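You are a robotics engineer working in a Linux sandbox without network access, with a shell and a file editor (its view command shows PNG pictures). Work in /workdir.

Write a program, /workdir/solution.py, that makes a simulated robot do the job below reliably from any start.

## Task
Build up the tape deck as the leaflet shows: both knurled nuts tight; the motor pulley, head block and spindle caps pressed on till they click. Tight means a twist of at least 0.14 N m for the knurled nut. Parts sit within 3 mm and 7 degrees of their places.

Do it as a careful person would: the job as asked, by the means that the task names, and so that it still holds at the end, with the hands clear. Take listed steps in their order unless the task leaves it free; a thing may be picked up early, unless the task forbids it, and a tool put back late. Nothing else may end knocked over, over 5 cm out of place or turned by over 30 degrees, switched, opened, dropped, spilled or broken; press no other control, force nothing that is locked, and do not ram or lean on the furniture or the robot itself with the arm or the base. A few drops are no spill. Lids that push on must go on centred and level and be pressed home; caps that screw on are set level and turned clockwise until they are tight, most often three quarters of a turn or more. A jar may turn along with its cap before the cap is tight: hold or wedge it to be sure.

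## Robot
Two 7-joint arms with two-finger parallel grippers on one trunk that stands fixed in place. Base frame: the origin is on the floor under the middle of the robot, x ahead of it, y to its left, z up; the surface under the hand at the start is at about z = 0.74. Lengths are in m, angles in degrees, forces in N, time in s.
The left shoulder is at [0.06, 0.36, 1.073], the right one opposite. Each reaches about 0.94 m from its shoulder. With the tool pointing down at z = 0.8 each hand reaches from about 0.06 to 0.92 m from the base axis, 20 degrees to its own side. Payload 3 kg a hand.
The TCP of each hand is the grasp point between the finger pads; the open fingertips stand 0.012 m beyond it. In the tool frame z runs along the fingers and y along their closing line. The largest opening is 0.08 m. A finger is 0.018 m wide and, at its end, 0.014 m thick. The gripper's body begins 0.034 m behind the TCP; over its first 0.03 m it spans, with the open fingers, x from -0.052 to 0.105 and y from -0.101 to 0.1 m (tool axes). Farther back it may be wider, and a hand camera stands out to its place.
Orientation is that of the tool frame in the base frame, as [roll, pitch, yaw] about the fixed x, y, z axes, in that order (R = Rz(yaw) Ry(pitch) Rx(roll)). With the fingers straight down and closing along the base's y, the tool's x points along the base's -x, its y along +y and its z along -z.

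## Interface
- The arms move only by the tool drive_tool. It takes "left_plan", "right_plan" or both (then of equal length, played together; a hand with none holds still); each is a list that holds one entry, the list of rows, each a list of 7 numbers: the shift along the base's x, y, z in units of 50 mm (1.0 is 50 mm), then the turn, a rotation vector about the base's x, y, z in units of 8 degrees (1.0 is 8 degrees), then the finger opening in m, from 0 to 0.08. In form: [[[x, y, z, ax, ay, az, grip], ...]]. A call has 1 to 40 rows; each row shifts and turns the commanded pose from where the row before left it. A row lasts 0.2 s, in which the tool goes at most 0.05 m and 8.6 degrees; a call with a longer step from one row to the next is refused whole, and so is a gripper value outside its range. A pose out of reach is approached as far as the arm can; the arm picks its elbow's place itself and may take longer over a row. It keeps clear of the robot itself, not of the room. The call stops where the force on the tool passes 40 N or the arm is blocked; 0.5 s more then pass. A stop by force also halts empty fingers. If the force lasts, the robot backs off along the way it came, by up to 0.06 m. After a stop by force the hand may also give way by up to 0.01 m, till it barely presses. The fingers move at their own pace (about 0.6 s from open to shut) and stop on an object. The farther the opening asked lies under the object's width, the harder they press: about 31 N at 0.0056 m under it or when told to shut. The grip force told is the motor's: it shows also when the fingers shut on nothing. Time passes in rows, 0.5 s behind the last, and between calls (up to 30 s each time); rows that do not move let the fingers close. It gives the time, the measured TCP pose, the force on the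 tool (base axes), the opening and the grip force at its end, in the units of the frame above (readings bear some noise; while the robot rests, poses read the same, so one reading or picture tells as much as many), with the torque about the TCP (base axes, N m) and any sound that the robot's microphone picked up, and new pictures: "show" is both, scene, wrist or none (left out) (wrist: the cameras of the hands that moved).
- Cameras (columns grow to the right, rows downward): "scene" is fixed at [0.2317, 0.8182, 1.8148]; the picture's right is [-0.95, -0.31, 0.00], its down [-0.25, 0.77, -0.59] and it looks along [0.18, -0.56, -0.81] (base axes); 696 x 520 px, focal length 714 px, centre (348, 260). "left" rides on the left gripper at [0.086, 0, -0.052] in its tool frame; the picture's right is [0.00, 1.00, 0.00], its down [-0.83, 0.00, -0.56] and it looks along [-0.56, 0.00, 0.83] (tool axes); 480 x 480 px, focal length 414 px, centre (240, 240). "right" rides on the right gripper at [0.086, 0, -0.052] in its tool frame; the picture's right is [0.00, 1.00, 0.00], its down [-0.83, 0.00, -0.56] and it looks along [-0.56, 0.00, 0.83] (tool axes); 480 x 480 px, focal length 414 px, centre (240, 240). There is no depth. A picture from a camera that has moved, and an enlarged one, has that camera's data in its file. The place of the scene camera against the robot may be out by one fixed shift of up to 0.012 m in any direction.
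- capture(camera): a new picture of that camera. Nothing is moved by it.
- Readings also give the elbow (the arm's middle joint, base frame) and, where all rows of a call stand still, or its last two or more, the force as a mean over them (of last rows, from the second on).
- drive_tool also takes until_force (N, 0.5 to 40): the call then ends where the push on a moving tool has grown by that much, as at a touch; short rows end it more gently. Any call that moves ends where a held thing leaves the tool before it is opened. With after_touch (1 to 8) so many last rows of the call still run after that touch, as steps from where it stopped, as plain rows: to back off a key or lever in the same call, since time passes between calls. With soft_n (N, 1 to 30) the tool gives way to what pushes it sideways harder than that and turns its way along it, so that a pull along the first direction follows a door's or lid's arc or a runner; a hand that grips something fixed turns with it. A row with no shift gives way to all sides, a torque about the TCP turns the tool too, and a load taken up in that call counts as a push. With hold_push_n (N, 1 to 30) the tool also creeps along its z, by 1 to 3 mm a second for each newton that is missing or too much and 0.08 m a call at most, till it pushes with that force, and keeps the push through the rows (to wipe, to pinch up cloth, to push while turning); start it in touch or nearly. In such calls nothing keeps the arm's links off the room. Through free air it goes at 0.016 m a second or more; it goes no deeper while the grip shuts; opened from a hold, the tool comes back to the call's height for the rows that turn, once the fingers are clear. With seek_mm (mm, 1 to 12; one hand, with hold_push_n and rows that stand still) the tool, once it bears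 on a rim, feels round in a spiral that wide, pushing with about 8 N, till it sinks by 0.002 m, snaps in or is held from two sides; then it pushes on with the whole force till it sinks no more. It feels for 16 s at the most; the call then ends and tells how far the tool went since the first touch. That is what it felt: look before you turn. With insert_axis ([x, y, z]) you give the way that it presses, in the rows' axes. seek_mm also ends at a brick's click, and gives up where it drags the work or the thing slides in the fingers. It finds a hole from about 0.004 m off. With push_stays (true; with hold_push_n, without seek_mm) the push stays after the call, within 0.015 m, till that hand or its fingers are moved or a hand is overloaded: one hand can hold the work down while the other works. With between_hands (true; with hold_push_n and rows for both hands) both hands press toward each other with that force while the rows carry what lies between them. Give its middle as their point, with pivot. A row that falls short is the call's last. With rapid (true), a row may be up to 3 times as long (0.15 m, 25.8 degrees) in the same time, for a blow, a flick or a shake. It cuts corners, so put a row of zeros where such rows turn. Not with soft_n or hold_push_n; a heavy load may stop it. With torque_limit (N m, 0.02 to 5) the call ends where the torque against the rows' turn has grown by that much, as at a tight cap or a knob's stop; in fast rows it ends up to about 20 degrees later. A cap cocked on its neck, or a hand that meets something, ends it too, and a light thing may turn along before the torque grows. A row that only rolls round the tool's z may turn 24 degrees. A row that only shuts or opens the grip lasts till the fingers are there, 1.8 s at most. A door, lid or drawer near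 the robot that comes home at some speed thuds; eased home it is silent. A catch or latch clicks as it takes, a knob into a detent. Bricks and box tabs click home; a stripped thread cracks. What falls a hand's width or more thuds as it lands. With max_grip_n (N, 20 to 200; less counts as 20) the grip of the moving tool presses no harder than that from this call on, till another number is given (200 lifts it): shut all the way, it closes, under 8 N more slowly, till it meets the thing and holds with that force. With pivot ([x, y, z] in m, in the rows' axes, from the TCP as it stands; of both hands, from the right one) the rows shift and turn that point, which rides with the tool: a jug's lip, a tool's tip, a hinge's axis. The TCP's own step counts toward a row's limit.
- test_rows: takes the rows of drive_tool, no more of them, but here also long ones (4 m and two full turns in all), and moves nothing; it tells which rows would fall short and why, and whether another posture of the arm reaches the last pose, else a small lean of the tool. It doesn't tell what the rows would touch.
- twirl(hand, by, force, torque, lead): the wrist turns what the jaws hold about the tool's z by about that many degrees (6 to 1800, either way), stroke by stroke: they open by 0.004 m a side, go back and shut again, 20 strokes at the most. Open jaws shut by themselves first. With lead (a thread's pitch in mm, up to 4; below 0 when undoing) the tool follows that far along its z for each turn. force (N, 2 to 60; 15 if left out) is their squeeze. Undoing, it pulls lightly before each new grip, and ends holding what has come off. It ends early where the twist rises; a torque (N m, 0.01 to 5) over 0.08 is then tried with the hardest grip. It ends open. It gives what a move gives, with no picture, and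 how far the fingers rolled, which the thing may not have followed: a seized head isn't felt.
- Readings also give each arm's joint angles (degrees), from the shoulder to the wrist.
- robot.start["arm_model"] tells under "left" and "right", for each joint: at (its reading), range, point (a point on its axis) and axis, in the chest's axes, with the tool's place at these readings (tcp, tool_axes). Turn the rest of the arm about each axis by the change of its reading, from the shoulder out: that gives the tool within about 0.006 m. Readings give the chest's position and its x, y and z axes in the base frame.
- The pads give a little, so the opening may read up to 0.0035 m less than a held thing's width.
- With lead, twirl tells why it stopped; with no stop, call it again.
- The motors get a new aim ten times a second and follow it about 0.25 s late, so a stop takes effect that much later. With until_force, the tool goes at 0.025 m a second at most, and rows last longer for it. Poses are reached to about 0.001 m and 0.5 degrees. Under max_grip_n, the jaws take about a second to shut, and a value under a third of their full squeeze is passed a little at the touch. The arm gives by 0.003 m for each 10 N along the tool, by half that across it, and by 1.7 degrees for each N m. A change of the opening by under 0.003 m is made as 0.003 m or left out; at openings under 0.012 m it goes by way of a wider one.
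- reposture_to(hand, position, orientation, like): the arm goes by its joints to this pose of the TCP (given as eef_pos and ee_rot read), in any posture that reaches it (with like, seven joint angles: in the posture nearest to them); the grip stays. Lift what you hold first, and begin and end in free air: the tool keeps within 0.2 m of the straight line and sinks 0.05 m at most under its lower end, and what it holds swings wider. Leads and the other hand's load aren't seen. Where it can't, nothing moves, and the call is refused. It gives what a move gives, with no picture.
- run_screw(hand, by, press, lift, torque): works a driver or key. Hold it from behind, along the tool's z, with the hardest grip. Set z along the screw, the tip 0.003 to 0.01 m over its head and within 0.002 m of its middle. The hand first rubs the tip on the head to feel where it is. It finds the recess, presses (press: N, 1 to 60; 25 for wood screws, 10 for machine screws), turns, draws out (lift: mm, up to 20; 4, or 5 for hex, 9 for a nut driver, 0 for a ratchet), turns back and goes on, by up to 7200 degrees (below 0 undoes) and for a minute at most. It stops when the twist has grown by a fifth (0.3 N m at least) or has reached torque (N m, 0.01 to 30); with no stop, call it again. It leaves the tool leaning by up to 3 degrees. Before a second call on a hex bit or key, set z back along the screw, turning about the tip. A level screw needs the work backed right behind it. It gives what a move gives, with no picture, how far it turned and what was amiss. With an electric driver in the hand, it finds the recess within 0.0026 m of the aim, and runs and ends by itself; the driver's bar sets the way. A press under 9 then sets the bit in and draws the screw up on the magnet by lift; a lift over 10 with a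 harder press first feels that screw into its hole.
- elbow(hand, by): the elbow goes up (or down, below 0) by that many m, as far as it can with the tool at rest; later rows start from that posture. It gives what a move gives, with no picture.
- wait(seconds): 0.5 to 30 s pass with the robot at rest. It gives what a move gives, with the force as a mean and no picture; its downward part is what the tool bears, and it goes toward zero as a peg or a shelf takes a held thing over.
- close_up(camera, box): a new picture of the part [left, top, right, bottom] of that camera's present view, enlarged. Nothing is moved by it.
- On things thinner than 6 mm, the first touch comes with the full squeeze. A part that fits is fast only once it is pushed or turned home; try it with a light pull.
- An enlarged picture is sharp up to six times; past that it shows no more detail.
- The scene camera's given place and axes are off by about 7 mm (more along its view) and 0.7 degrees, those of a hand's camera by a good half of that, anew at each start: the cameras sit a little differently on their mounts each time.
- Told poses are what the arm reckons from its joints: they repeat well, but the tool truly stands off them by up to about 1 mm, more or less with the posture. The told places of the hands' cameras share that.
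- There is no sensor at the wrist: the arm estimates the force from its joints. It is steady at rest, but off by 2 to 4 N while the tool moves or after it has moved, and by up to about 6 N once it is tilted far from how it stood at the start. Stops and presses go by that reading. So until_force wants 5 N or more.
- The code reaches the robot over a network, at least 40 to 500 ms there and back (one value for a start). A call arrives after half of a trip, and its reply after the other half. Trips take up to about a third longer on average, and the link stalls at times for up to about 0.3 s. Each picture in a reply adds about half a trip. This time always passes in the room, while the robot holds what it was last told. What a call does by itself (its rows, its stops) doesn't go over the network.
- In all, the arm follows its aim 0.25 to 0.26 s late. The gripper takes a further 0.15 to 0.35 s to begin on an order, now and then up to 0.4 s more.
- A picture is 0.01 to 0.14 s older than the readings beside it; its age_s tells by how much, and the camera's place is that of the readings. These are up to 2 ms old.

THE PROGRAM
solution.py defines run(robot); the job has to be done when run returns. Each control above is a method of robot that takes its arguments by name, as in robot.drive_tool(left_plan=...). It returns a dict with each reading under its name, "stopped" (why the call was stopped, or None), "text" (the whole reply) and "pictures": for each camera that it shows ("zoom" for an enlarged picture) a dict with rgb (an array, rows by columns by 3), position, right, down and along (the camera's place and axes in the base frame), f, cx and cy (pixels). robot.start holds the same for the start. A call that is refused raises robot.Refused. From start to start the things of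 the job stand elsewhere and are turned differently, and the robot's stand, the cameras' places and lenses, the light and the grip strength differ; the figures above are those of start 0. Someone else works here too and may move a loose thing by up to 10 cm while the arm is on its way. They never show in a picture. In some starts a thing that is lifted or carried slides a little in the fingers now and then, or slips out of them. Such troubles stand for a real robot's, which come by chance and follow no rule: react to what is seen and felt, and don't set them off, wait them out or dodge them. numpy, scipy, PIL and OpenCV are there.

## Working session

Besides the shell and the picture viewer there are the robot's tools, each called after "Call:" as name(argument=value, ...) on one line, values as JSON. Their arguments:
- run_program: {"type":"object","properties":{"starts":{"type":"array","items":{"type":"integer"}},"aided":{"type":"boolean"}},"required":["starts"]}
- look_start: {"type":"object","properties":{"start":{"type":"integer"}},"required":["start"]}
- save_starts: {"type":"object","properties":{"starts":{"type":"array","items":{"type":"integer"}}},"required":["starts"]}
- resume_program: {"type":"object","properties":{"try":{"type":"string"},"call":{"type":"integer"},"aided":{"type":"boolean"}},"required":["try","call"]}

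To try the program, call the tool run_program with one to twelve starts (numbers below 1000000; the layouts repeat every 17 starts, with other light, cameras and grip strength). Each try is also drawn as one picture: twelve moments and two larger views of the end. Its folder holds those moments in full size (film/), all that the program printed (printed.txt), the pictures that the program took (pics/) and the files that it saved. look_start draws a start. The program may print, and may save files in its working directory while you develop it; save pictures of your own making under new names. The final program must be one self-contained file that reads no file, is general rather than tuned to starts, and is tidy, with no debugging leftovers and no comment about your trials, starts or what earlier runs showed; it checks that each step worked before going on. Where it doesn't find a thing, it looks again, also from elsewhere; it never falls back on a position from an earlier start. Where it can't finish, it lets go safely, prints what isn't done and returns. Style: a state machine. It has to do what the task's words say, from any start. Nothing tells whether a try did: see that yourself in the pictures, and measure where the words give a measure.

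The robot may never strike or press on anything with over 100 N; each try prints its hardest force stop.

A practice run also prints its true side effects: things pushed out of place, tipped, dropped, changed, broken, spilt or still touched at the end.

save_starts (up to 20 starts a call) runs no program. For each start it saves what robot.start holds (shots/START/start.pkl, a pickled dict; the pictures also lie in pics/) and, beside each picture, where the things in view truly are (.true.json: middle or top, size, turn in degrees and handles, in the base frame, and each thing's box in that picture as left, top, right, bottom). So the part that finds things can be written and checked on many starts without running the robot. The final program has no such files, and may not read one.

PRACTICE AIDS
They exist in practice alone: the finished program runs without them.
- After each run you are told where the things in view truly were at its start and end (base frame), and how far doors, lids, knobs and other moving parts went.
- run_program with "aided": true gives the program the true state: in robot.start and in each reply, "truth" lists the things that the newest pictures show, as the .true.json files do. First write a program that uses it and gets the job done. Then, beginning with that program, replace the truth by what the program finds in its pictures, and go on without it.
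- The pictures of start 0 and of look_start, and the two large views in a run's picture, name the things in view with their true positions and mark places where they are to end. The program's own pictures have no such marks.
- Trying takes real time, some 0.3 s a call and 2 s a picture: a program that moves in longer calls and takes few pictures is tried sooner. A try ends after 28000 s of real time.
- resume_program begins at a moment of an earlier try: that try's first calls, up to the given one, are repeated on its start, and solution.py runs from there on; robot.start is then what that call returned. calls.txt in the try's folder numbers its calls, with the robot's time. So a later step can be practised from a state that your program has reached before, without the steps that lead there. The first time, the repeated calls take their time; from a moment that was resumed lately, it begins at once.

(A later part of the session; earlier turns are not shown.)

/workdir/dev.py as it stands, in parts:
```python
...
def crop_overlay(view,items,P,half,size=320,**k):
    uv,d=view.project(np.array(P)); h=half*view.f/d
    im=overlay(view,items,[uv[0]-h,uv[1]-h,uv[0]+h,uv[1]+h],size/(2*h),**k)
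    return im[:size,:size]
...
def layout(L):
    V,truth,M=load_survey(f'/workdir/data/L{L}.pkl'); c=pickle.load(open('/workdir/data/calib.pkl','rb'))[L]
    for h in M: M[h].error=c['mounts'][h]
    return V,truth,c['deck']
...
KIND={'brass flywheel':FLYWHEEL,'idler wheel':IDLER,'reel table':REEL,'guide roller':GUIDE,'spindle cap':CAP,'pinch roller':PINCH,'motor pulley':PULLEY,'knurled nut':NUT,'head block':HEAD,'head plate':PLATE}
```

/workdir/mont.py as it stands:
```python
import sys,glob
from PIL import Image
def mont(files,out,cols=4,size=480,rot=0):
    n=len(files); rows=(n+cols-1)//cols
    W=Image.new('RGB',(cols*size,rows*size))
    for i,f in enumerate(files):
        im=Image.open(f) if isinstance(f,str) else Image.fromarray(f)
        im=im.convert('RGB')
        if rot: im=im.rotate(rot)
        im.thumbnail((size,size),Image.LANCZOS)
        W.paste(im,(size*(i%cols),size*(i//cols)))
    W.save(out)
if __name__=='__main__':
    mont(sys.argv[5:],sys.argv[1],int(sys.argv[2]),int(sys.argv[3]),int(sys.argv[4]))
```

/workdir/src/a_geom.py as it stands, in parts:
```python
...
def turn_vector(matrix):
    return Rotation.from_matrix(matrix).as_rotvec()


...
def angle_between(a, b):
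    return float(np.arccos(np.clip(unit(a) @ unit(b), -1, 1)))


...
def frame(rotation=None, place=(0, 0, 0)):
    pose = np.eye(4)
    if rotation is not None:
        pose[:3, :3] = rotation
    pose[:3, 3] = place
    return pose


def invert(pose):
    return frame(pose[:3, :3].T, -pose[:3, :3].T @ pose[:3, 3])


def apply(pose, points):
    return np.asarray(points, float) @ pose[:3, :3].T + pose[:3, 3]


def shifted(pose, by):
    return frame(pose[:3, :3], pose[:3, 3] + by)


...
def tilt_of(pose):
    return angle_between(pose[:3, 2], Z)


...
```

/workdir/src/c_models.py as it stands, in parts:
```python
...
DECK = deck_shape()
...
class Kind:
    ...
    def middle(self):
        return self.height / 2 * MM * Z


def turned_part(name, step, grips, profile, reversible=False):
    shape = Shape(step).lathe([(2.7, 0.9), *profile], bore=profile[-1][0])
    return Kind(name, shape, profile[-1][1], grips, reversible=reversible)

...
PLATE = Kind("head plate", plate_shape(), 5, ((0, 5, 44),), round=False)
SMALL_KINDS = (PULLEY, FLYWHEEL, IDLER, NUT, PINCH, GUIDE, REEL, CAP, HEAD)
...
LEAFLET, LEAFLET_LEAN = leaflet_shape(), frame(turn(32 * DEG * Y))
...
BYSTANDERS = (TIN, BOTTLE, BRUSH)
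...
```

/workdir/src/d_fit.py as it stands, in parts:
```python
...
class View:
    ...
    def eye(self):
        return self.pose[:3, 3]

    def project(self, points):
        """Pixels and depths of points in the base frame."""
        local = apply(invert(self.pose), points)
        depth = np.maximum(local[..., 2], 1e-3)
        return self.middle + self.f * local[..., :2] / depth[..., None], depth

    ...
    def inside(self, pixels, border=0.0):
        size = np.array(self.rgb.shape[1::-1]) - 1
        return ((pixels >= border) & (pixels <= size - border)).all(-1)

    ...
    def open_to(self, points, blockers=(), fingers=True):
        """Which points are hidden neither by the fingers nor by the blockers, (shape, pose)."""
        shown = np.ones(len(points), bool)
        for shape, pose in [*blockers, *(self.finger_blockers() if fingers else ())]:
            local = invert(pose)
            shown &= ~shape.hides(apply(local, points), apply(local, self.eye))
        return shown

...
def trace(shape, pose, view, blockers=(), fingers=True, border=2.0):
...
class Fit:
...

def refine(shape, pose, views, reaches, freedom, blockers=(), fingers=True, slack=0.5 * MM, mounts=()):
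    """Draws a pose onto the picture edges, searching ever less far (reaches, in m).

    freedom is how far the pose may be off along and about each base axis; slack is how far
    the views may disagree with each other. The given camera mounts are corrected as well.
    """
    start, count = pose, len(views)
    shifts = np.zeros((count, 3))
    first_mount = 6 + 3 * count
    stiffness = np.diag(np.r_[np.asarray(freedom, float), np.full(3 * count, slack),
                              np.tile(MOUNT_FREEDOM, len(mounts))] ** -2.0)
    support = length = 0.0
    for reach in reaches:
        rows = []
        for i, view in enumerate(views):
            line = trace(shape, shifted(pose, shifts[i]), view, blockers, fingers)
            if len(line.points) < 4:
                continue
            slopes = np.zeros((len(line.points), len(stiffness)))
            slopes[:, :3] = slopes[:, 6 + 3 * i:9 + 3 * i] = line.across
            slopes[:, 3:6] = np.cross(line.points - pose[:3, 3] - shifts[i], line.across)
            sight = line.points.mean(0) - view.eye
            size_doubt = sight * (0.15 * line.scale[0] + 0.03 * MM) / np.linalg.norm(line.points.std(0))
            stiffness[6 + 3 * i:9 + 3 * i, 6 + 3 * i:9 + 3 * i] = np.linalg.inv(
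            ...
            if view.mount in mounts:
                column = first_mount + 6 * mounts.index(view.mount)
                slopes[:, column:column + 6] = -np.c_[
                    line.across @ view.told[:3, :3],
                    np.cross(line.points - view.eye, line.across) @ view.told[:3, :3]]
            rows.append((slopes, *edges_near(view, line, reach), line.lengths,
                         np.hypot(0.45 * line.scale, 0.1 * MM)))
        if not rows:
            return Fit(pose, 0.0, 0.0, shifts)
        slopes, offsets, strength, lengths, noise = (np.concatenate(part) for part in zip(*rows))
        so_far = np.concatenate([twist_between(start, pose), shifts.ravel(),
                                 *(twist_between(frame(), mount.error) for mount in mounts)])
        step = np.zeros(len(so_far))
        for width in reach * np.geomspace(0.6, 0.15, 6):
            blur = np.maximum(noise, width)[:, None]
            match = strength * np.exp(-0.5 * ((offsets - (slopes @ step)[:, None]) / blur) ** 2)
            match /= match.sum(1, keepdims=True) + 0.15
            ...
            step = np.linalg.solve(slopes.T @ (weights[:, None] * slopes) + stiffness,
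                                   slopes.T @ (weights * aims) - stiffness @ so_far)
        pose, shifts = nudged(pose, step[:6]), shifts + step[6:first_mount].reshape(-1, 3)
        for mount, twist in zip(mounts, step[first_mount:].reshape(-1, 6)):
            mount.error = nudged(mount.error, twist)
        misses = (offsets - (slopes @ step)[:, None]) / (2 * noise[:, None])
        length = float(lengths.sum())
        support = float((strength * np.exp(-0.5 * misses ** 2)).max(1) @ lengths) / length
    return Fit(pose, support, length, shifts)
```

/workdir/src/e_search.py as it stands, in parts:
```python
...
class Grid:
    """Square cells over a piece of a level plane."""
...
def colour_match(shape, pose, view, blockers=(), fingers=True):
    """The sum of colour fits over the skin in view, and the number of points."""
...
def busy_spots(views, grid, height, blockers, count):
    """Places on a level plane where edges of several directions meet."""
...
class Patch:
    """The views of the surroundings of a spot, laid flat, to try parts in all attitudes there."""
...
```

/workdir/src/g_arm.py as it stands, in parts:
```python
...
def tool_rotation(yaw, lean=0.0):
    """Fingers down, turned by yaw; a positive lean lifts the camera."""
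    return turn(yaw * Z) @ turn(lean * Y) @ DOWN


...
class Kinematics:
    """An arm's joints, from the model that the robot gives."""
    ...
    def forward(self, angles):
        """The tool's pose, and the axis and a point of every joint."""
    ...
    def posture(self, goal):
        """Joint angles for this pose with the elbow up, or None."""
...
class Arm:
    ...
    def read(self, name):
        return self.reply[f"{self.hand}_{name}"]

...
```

```bash
cd /workdir; cat >> src/e_search.py <<'E'
@dataclass(eq=False)
class Sighting:
    kind: Kind
    pose: np.ndarray
    support: float = 0.0
    colour: float = 0.0
    length: float = 0.0     # of its outline in one view

    @property
    def middle(self):
        return apply(self.pose, self.kind.middle)

    @property
    def worth(self):
        return worth(self.support, self.colour) * np.sqrt(self.length)


def examine(kind, pose, views, blockers, freedom, reaches=(3, 2, 1.3, 0.9)):
    """Fits a part to the views, turning it about its middle, and judges the result."""
    fit = refine(kind.shape, pose, views, np.array(reaches) * MM, freedom, blockers,
                 slack=0.6 * MM, pivot=kind.middle)
    matched, count = np.sum([colour_match(kind.shape, shifted(fit.pose, shift), view, blockers)
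                             for view, shift in zip(views, fit.shifts)], 0)
    return Sighting(kind, fit.pose, fit.support, matched / max(count, 1), fit.length / len(views))


def views_of(place, views, blockers, count):
    """The nearest views that show the place and what is close around it."""
    around = place + 9 * MM * np.r_[np.eye(3), -np.eye(3)[:2]]
    shown = [(view.inside(view.project(around)[0], 4) & view.open_to(around, blockers)).mean() for view in views]
    order = sorted(range(len(views)), key=lambda i: (-shown[i], np.linalg.norm(views[i].eye - place)))
    return [views[i] for i in order[:count] if shown[i] >= max(0.4, max(shown) - 0.3)]


def recognise(kinds, views, spot, radius, ground, blockers, tries):
    """Sightings of these kinds around a spot, the best first."""
    views = views_of(np.r_[spot[:2], ground + 8 * MM], views, blockers, 3)
    if not views:
        return []
    patch = Patch(views, spot, radius, ground, blockers)
    guesses = sorted(((score, kind, pose) for kind in kinds for score, pose in patch.guesses(kind, tries[1])),
                     key=lambda guess: -guess[0])
    freedom = np.r_[np.full(3, 4 * MM), np.full(3, 12 * DEG)]
    sightings = [examine(kind, pose, views, blockers, freedom)
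                 for score, kind, pose in guesses[:tries[0]] if score > 0.02]
    return sorted(sightings, key=lambda sighting: -sighting.worth)


E
python - <<'E'
s=open('/workdir/src/d_fit.py').read()
s=s.replace("slack=0.5 * MM, mounts=()):","slack=0.5 * MM,\n           pivot=(0, 0, 0), mounts=()):")
s=s.replace("    start, count = pose, len(views)\n","    to_shape = frame(None, -np.array(pivot))\n    pose = start = pose @ invert(to_shape)\n    count = len(views)\n")
s=s.replace("line = trace(shape, shifted(pose, shifts[i]), view, blockers, fingers)","line = trace(shape, shifted(pose, shifts[i]) @ to_shape, view, blockers, fingers)")
s=s.replace("return Fit(pose, 0.0, 0.0, shifts)","return Fit(pose @ to_shape, 0.0, 0.0, shifts)").replace("return Fit(pose, support, length, shifts)","return Fit(pose @ to_shape, support, length, shifts)")
s=s.replace("along and about each base axis; slack is how far\n    the views may disagree with each other. The given camera mounts are corrected as well.","along and about each base axis, turning about\n    the pivot; slack is how far the views may disagree with each other. The given camera mounts\n    are corrected as well.")
open('/workdir/src/d_fit.py','w').write(s)
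E
cat > t20.py <<'E'
from dev import *
labels=pickle.load(open('data/labels.pkl','rb')); FIX=pickle.load(open('data/fix.pkl','rb'))
def att_err(k,A,B):
    if not k.round: return np.linalg.norm(turn_vector(A[:3,:3].T@B[:3,:3]))/DEG
    a=angle_between(A[:3,2],B[:3,2])/DEG
    return min(a,180-a) if k.reversible else a
for L in map(int,sys.argv[1:]):
    V,truth,deck=layout(L); z=deck[2,3]; F=FIX[L]; b=F['boards']
    S=[v for v in V if v.tag=='survey']
    bl=[(DECK,deck),(LEAFLET,F['leaf']),(PLATE.shape,F['plate'])]
    t0=time.time()
    g=Grid((min(b[0][0,3],b[1][0,3])-0.26,b[0][1,3]-0.32),(max(b[0][0,3],b[1][0,3])+0.32,b[1][1,3]+0.2),1.5*MM)
    spots=busy_spots(S,g,z+0.015,bl,45); found=[]
    for sp in spots:
        if any(np.linalg.norm(s.middle[:2]-sp)<s.kind.radius+0.004 and s.worth>0.1 for s in found): continue
        on=any((np.abs(apply(invert(B),(*sp,z))[:2])<(0.155,0.085)).all() for B in b)
        r=recognise(SMALL_KINDS+BYSTANDERS,V,sp,20*MM,z+0.01*on,bl,(6,2))
        if r: r[0].alt=[s for s in r if s.kind is not r[0].kind][:1]; found.append(r[0])
    found.sort(key=lambda s:-s.worth); keep=[]
    for s in found:
        if all(np.linalg.norm(s.middle-o.middle)>0.6*(s.kind.radius+o.kind.radius) for o in keep): keep.append(s)
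    txt=[]; used=[]
    for o in labels[L]:
        k=KIND[o['name']]
        if k is PLATE: continue
        c=np.array(o['truth']['centre']); s=min(keep,key=lambda s:np.linalg.norm(s.middle-c)); d=np.linalg.norm(s.middle-c)
        used.append(s); e=att_err(k,s.pose,o['pose'])
        txt.append('%s:%d'%(k.name[:3],s.worth*1e3)+('' if s.kind is k and d<0.005 and e<15 else '(!%s d%d a%d)'%(s.kind.name[:3],d*1e3,e))+''.join('/%s%d'%(a.kind.name[:3],a.worth*1e3) for a in s.alt if a.worth>0.7*s.worth))
    print(L,' '.join(txt),'| false',['%s:%d'%(s.kind.name[:3],s.worth*1e3) for s in keep if s not in used][:5],'t %.1f'%(time.time()-t0),flush=True)
E
python - <<'E'
s=open('/workdir/src/c_models.py').read()
s=s.replace('''        return self.height / 2 * MM * Z
''','''        return self.height / 2 * MM * Z

    @cached_property
    def radius(self):
        return float(np.linalg.norm(self.shape.edges[:, :2], axis=1).max())
''')
open('/workdir/src/c_models.py','w').write(s)
E
export OMP_NUM_THREADS=1; python t20.py 0 1 2 3 4 5 6 7 8 > a.txt 2>&1 & python t20.py 9 10 11 12 13 14 15 16 > b.txt 2>&1; wait; cat a.txt b.txt
```

```text
0 fly:313 idl:257(!idl d10 a179) ree:360 gui:186 ree:388 gui:178 pin:182 mot:127 spi:130 spi:193 hea:38(!hea d4 a173) knu:146 knu:125 | false ['bot:162', 'ree:108', 'put:104', 'ree:91', 'hea:86'] t 11.2
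1 fly:320 idl:338 ree:400 gui:188 ree:424 gui:138 pin:212 mot:130 spi:196 spi:191 hea:213 knu:143 knu:95 | false ['bot:170', 'ree:144', 'bru:94', 'put:93', 'ree:83'] t 11.2
2 fly:299 idl:377 ree:384 gui:206 ree:372 gui:201 pin:170 mot:163 spi:180 spi:175 hea:199(!hea d7 a3) knu:134 knu:173 | false ['put:161', 'bot:151', 'bru:107', 'bru:95', 'bru:83'] t 11.5
3 fly:248 idl:334 ree:417 gui:139 ree:385 gui:204 pin:193 mot:134 spi:106 spi:177 hea:164(!hea d2 a179) knu:159 knu:117 | false ['put:135', 'bru:92', 'bru:69', 'bru:58', 'bru:33'] t 13.2
4 fly:261 idl:179 ree:404 gui:178 ree:405 gui:114 pin:188 mot:81 spi:83 spi:98 hea:146 knu:150 knu:224 | false ['bru:181', 'put:162', 'bot:152', 'bru:103', 'bru:82'] t 11.4
5 fly:323 idl:334 ree:403 gui:196 ree:423 gui:188 pin:172 mot:128 spi:194 spi:188 hea:209 knu:152 knu:130 | false ['put:183', 'gui:125', 'bot:115', 'bru:94', 'bru:93'] t 10.9
6 fly:272 idl:377 ree:384 gui:204 ree:416 gui:204 pin:175 mot:107 spi:193 spi:192 hea:158 knu:141 knu:135 | false ['bot:168', 'bru:144', 'bru:51', 'bru:42', 'knu:42'] t 11.4
7 fly:262 idl:284 ree:337 gui:194 ree:405 gui:214 pin:163 mot:99 spi:173 spi:181 hea:131 knu:121 knu:144 | false ['bot:158', 'ree:155', 'ree:153', 'put:124', 'bru:93'] t 11.1
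8 fly:380 idl:288 ree:393 gui:206 ree:361 gui:224 pin:195 mot:160 spi:182 spi:189 hea:160 knu:129 knu:113 | false ['bot:149', 'put:90', 'hea:85', 'bru:65', 'bru:47'] t 11.5
9 fly:267 idl:329 ree:429 gui:190 ree:386 gui:193 pin:126 mot:113 spi:118 spi:192 hea:207 knu:139 knu:140 | false ['bot:169', 'put:117', 'hea:91', 'ree:85', 'gui:69'] t 10.9
10 fly:286 idl:264 ree:399 gui:171 ree:339 gui:193 pin:178 mot:104 spi:110 spi:131/ree94 hea:198 knu:124 knu:149 | false ['bot:141', 'bru:88', 'bru:80', 'hea:64', 'hea:63'] t 9.6
11 fly:286 idl:312 ree:343 gui:173 ree:406 gui:190 pin:177 mot:85 spi:169 spi:162 hea:134(!hea d1 a179) knu:136 knu:150 | false ['put:131', 'bot:92', 'bru:42', 'idl:31', 'bru:30'] t 11.4
12 fly:334 idl:271 ree:384 gui:165 ree:361 gui:181 pin:185 mot:118 spi:140 spi:52(!spi d4 a114)/hea41 hea:210 knu:144 knu:111 | false ['put:158', 'bru:156', 'bot:147', 'ree:124', 'hea:75'] t 11.4
13 fly:281 idl:335 ree:370 gui:194 ree:384 gui:163 pin:200 mot:111 spi:160 spi:161 hea:175 knu:123 knu:158 | false ['bot:170', 'bru:131', 'put:123', 'bru:113', 'hea:97'] t 13.2
14 fly:87(!fly d7 a0) idl:278 ree:407 gui:209 ree:373 gui:183 pin:193 mot:136 spi:185 spi:192 hea:209 knu:141 knu:160 | false ['bot:174', 'ree:128', 'bru:102', 'put:81', 'bru:77'] t 12.1
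15 fly:277 idl:349 ree:392 gui:152 ree:373 gui:157 pin:140 mot:114 spi:168 spi:168 hea:210 knu:131 knu:124 | false ['put:124', 'bot:119', 'bru:94', 'gui:74', 'bru:63'] t 11.6
16 fly:301 idl:250 ree:398 gui:188 ree:337 gui:98/bru71 pin:188 mot:115 spi:171 spi:19(!spi d1 a88) hea:213 knu:128 knu:154 | false ['bot:151', 'hea:109', 'knu:107', 'bru:80', 'bru:72'] t 10.3
```

```bash
cd /workdir; cat > t21.py <<'E'
from dev import *
labels=pickle.load(open('data/labels.pkl','rb')); FIX=pickle.load(open('data/fix.pkl','rb'))
ims=[]
for L,name,n in ((0,'idler',0),(0,'head b',0),(12,'spindle',1),(14,'brass',0),(16,'spindle',1),(3,'head b',0),(11,'head b',0),(4,'motor',0)):
    V,truth,deck=layout(L); z=deck[2,3]; F=FIX[L]; b=F['boards']
    bl=[(DECK,deck),(LEAFLET,F['leaf']),(PLATE.shape,F['plate'])]
    o=[o for o in labels[L] if o['name'].startswith(name)][n]; k=KIND[o['name']]; c=np.array(o['truth']['centre'])
    on=any((np.abs(apply(invert(B),c)[:2])<(0.155,0.085)).all() for B in b)
    r=recognise([k],V,c,20*MM,z+0.01*on,bl,(6,6))
    vs=views_of(c,V,bl,3)
    e=examine(k,o['pose'],vs,bl,[.002]*3+[.1]*3)
    print(L,name,on,len(vs),[(round(s.support,2),round(s.colour,2),round(s.worth*1e3),round(tilt_of(s.pose)/DEG)) for s in r],'true',round(e.support,2),round(e.colour,2),round(e.worth*1e3))
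    for i in range(3): ims.append(crop_overlay(vs[i],[(k.shape,r[0].pose)] if r else [],c,k.radius+0.012,260,blockers=bl) if i<len(vs) else np.zeros((10,10,3),np.uint8))
mont(ims,'v/a.png',6,260)
E
python t21.py
```

```text
0 idler True 3 [(0.79, np.float64(0.97), 316, 0), (0.46, np.float64(0.91), 100, 20), (0.46, np.float64(0.91), 99, 20), (0.45, np.float64(0.88), 91, 17), (0.44, np.float64(0.86), 77, 22), (0.4, np.float64(0.88), 61, 27)] true 0.79 0.97 315
0 head b True 3 [(0.72, np.float64(0.58), 117, 1), (0.72, np.float64(0.58), 117, 1), (0.36, np.float64(0.75), 17, 87), (0.37, np.float64(0.71), 15, 89), (0.39, np.float64(0.65), 15, 91), (0.38, np.float64(0.65), 11, 91)] true 0.72 0.58 118
12 spindle False 3 [(0.72, np.float64(1.0), 150, 91), (0.45, np.float64(0.96), 58, 157), (0.44, np.float64(0.94), 54, 24), (0.44, np.float64(0.94), 52, 24), (0.43, np.float64(0.94), 48, 171), (0.44, np.float64(0.83), 43, 118)] true 0.72 1.0 151
14 brass True 3 [(0.82, np.float64(0.71), 283, 0), (0.35, np.float64(0.55), -16, 27), (0.33, np.float64(0.57), -21, 25), (0.32, np.float64(0.52), -35, 28), (0.3, np.float64(0.52), -46, 27), (0.25, np.float64(0.55), -66, 29)] true 0.82 0.71 283
16 spindle False 3 [(0.63, np.float64(0.98), 113, 91), (0.44, np.float64(0.93), 52, 96), (0.4, np.float64(0.85), 30, 116), (0.38, np.float64(0.79), 19, 95), (0.37, np.float64(0.79), 16, 141), (0.33, np.float64(0.85), 9, 52)] true 0.63 0.99 114
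3 head b False 3 [(0.72, np.float64(0.88), 171, 92), (0.72, np.float64(0.88), 168, 93), (0.73, np.float64(0.86), 165, 90), (0.73, np.float64(0.86), 165, 90), (0.47, np.float64(0.7), 47, 177), (0.5, np.float64(0.6), 46, 34)] true 0.72 0.88 168
11 head b False 3 [(0.74, np.float64(0.68), 132, 92), (0.74, np.float64(0.69), 129, 89), (0.5, np.float64(0.84), 81, 88), (0.51, np.float64(0.82), 77, 90), (0.46, np.float64(0.77), 57, 168), (0.49, np.float64(0.64), 51, 10)] true 0.74 0.69 128
4 motor True 3 [(0.6, np.float64(0.74), 82, 86), (0.6, np.float64(0.75), 81, 86), (0.39, np.float64(0.72), 18, 103), (0.34, np.float64(0.53), -11, 81), (0.29, np.float64(0.61), -18, 64), (0.28, np.float64(0.66), -19, 80)] true 0.6 0.75 82
```

View /workdir/v/a.png

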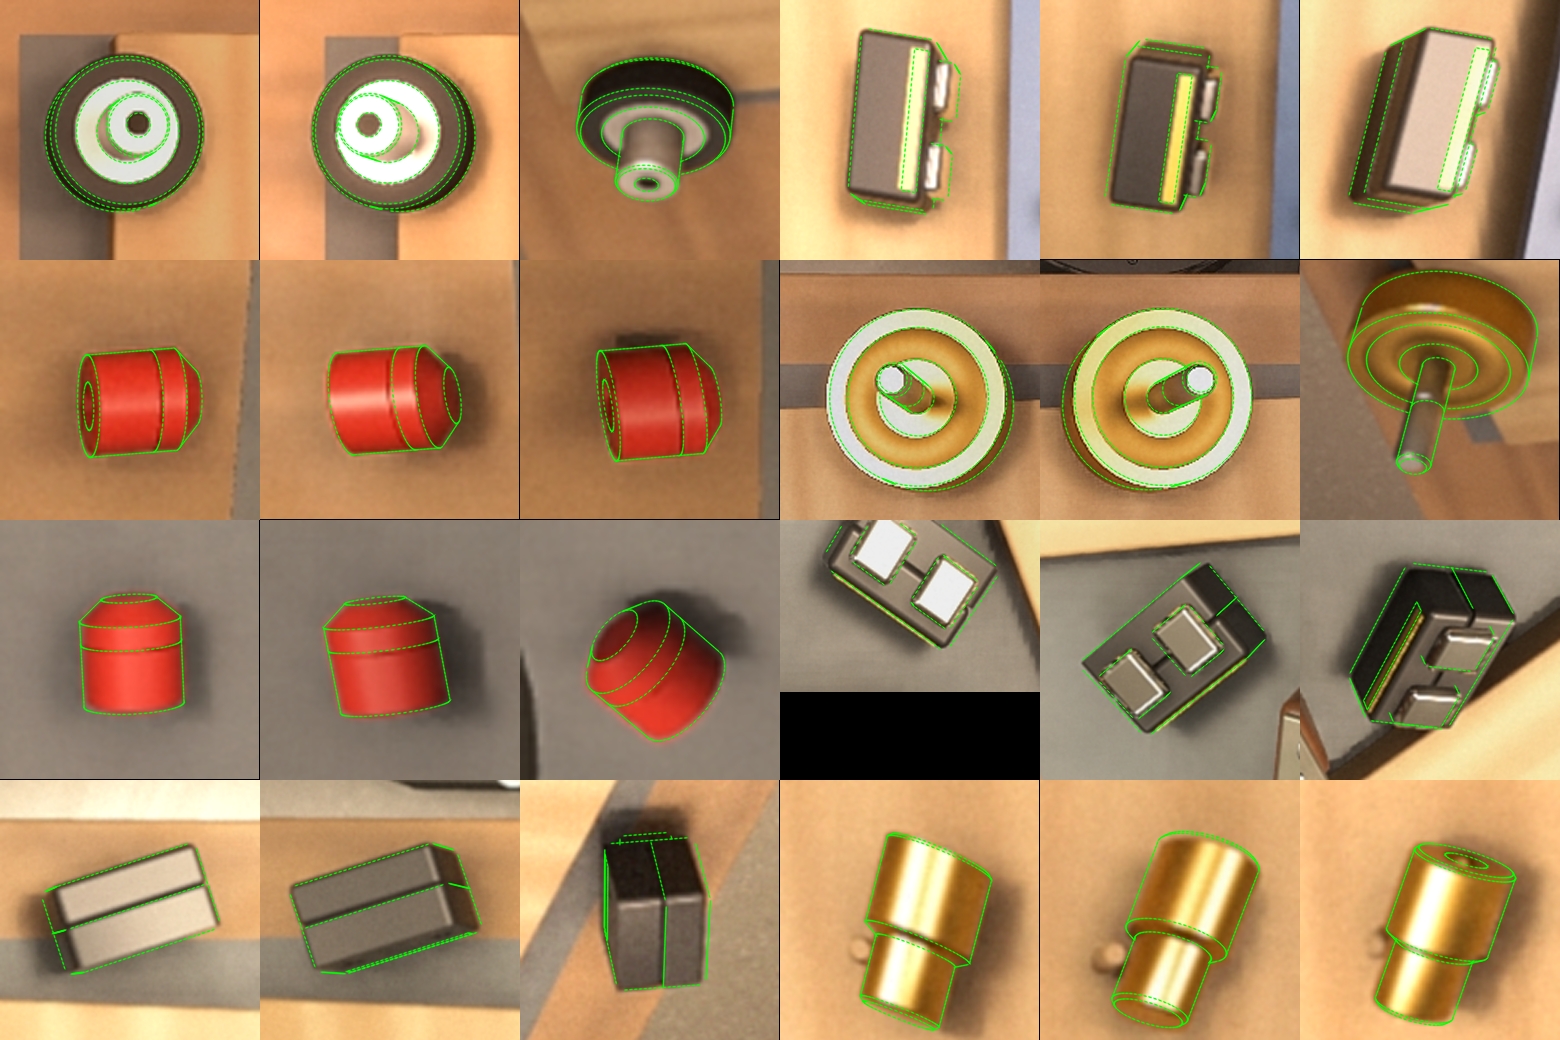

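```bash
cd /workdir
cat > t22.py <<'E'
from dev import *
st=pickle.load(open('shots/10/start.pkl','rb'))
K={h:Kinematics(st['arm_model'][h],np.array(st['chest position'])) for h in HANDS}
for h in HANDS: print(h,np.degrees(K[h].low).round(),np.degrees(K[h].high).round(),K[h].shoulder)
d=pickle.load(open('data/L10.pkl','rb'))
for e in d['views']:
    if e['hand']=='left': print(e['tag'],e['aim'][:3,3],np.degrees(e['q']).round(),np.degrees(e['pred']).round())
k=K['left']
for z in (0.76,0.85,0.93,1.0,1.12):
    print(z,[ (r, (np.degrees(q[[1,3,5]]).round().astype(int).tolist() if (q:=k.posture(frame(DOWN,(0.06+r,0.36,z)))) is not None else None)) for r in (0.2,0.25,0.3,0.75,0.78,0.8,0.82)])
print(k.forward(k.zero)[2])
E
python t22.py
```

```text
left [-164.  -99. -164.    6. -164.  -33. -209.] [164.  99. 164. 174. 164. 179. 119.] [0.06 0.36 1.07]
right [-164.  -99. -164.    6. -164.  -33. -209.] [164.  99. 164. 174. 164. 179. 119.] [ 0.06 -0.36  1.07]
survey [0.44 0.38 1.08] [  9.  -7. -11. 123.  -2.  98.  -1.] [  0.  -7.  -2. 123.  -1.  98.  -2.]
survey [0.63 0.38 1.1 ] [  8.  14. -11.  95.   2.  89.  -4.] [ 3. 13. -6. 95.  1. 89. -3.]
survey [0.63 0.14 1.1 ] [20. 21. -1. 85.  6. 91. 18.] [18. 21.  2. 85.  5. 91. 19.]
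survey [0.44 0.14 1.08] [ 22.   1.   2. 115.  13.  96.  21.] [ 22.   1.   1. 115.  13.  96.  21.]
calib [0.49 0.1  1.03] [ 26.  -5.   5. 130.   0.  55. -78.] [ 30.  -5.   1. 131.   0.  54. -77.]
calib [ 0.34 -0.06  1.03] [ 29.  -6.  26. 131.   3.  54.  75.] [ 46.  -5.  10. 131.   1.  54.  76.]
0.76 [(0.2, None), (0.25, None), (0.3, None), (0.75, [61, 70, 49]), (0.78, [69, 54, 57]), (0.8, [80, 34, 66]), (0.82, None)]
0.85 [(0.2, None), (0.25, None), (0.3, None), (0.75, [51, 73, 56]), (0.78, [59, 59, 62]), (0.8, [67, 44, 69]), (0.82, None)]
0.93 [(0.2, None), (0.25, None), (0.3, None), (0.75, [45, 72, 63]), (0.78, [53, 58, 69]), (0.8, [62, 41, 76]), (0.82, None)]
1.0 [(0.2, None), (0.25, None), (0.3, None), (0.75, [42, 67, 71]), (0.78, [52, 50, 78]), (0.8, None), (0.82, None)]
1.12 [(0.2, None), (0.25, None), (0.3, [-48, 153, 75]), (0.75, [43, 47, 90]), (0.78, None), (0.8, None), (0.82, None)]
[[0.06 0.36 1.07]
 [0.06 0.36 1.07]
 [0.12 0.34 1.38]
 [0.2  0.31 1.36]
 [0.54 0.19 1.21]
 [0.54 0.19 1.21]
 [0.62 0.15 1.11]]
```

```bash
cd /workdir; cat > t22.py <<'E'
from dev import *
st=pickle.load(open('shots/10/start.pkl','rb'))
k=Kinematics(st['arm_model']['left'],np.array(st['chest position'])); k.low=k.low-1; k.high=k.high+1
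for z in (0.76,0.85,0.93,1.0,1.12):
    print(z,[ (r, (np.degrees(q[[1,3,5]]).round().astype(int).tolist() if (q:=k.posture(frame(DOWN,(0.06+r,0.36,z)))) is not None else None)) for r in (0.15,0.2,0.25,0.3,0.35,0.4)])
for lean in (-50,50):
  print(lean,[ (r, (np.degrees(q[[1,3,5]]).round().astype(int).tolist() if (q:=k.posture(frame(tool_rotation(0,lean*DEG),(0.06+r,0.36,0.76)))) is not None else None)) for r in (0.2,0.3,0.4,0.5,0.6,0.7,0.8)])
E
python t22.py; grep -n "NO PATH" -r runs/012_start27/printed.txt; tail -5 runs/012_start27/calls.txt | cut -c1-200
```

```text
0.76 [(0.15, [21, 190, -31]), (0.2, [15, 184, -20]), (0.25, [14, 177, -11]), (0.3, [15, 170, -5]), (0.35, [17, 162, 1]), (0.4, [21, 153, 6])]
0.85 [(0.15, None), (0.2, [-35, 192, 23]), (0.25, [-21, 183, 18]), (0.3, [-11, 174, 17]), (0.35, [-4, 165, 19]), (0.4, [2, 156, 21])]
0.93 [(0.15, [-103, 197, 86]), (0.2, [-66, 189, 57]), (0.25, [-45, 181, 44]), (0.3, [-31, 172, 38]), (0.35, [-20, 164, 36]), (0.4, [-11, 155, 36])]
1.0 [(0.15, [-96, 186, 90]), (0.2, [-73, 181, 73]), (0.25, [-56, 174, 61]), (0.3, [-42, 167, 54]), (0.35, [-30, 160, 51]), (0.4, [-20, 151, 49])]
1.12 [(0.15, [-84, 165, 98]), (0.2, [-72, 163, 89]), (0.25, [-59, 158, 81]), (0.3, [-48, 153, 75]), (0.35, [-38, 147, 71]), (0.4, [-28, 139, 69])]
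-50 [(0.2, None), (0.3, None), (0.4, None), (0.5, [49, 144, -63]), (0.6, [51, 128, -49]), (0.7, [57, 109, -36]), (0.8, [67, 83, -20])]
50 [(0.2, [21, 155, 54]), (0.3, [29, 137, 65]), (0.4, [38, 116, 76]), (0.5, [51, 90, 89]), (0.6, [74, 46, 110]), (0.7, None), (0.8, None)]
1:NO PATH right [ 0.33 -0.12  1.  ]
2:NO PATH left [0.33 0.1  1.  ]
3:NO PATH left [0.32 0.52 1.12]
82 62.4 s close_up
83 62.6 s close_up
84 62.9 s close_up
85 63.1 s close_up
86 64.9 s drive_tool
```

```bash
cd /workdir; cat > t22.py <<'E'
from dev import *
st=pickle.load(open('shots/10/start.pkl','rb'))
k=Kinematics(st['arm_model']['right'],np.array(st['chest position']))
print(k.axes.round(2))
rng=np.random.default_rng(0)
def best(goal):
    out=[]
    for t in range(12):
        q0=rng.uniform(k.low,k.high)*0.6+0.4*k.zero
        def res(q):
            p=k.forward(q)[0]; m=np.minimum(q-k.low,k.high-q)[:6]
            return np.r_[(p[:3,3]-goal[:3,3])*300,(p[:3,2]-goal[:3,2])*60,np.exp(-m/0.25)]
        r=least_squares(res,q0,bounds=(k.low,k.high),max_nfev=60)
        if np.abs(r.fun[:6]).max()<0.3: out.append((r.cost,r.x))
    if not out: return None
    q=min(out,key=lambda o:o[0])[1]; return np.degrees(q[:6]).round().astype(int).tolist(), k.forward(q)[2][3].round(2).tolist()
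for z in (0.76,0.93):
    for r in (0.2,0.25,0.3,0.35): print(z,r,best(frame(DOWN,(0.06+r,-0.33,z))))
E
python t22.py; grep -h "joint angles\|eef_pos" runs/007_start6/printed.txt | head -5
```

```text
[[ 0.    0.    1.  ]
 [-0.15  0.99  0.  ]
 [-0.28 -0.04  0.96]
 [-0.28  0.96 -0.04]
 [ 0.78  0.2  -0.6 ]
 [-0.25  0.97  0.  ]
 [-0.    0.   -1.  ]]
0.76 0.2 ([21, 17, 3, 162, 140, -1], [0.22, -0.29, 1.35])
0.76 0.25 ([3, 21, 17, 154, 133, -8], [0.25, -0.33, 1.34])
0.76 0.3 ([81, 32, -53, 160, 90, 25], [0.16, -0.16, 1.32])
0.76 0.35 ([-76, 45, 61, 153, -88, 38], [0.19, -0.59, 1.27])
0.93 0.2 None
0.93 0.25 ([59, -83, -69, 174, -69, 85], [-0.03, -0.67, 1.14])
0.93 0.3 ([67, -72, -72, 166, -68, 77], [0.02, -0.66, 1.19])
0.93 0.35 ([-65, -64, 76, 158, 67, 72], [0.02, -0.08, 1.23])
left_eef_pos: [0.4496, 0.0689, 1.0922]
left_joint angles: [42.5, -19.0, -16.7, 145.0, 67.6, 47.6, -110.9]
right_eef_pos: [0.6258, -0.1448, 0.7694]
right_joint angles: [45.1, 41.3, -23.6, 112.0, 28.6, 32.5, 2.6]
```

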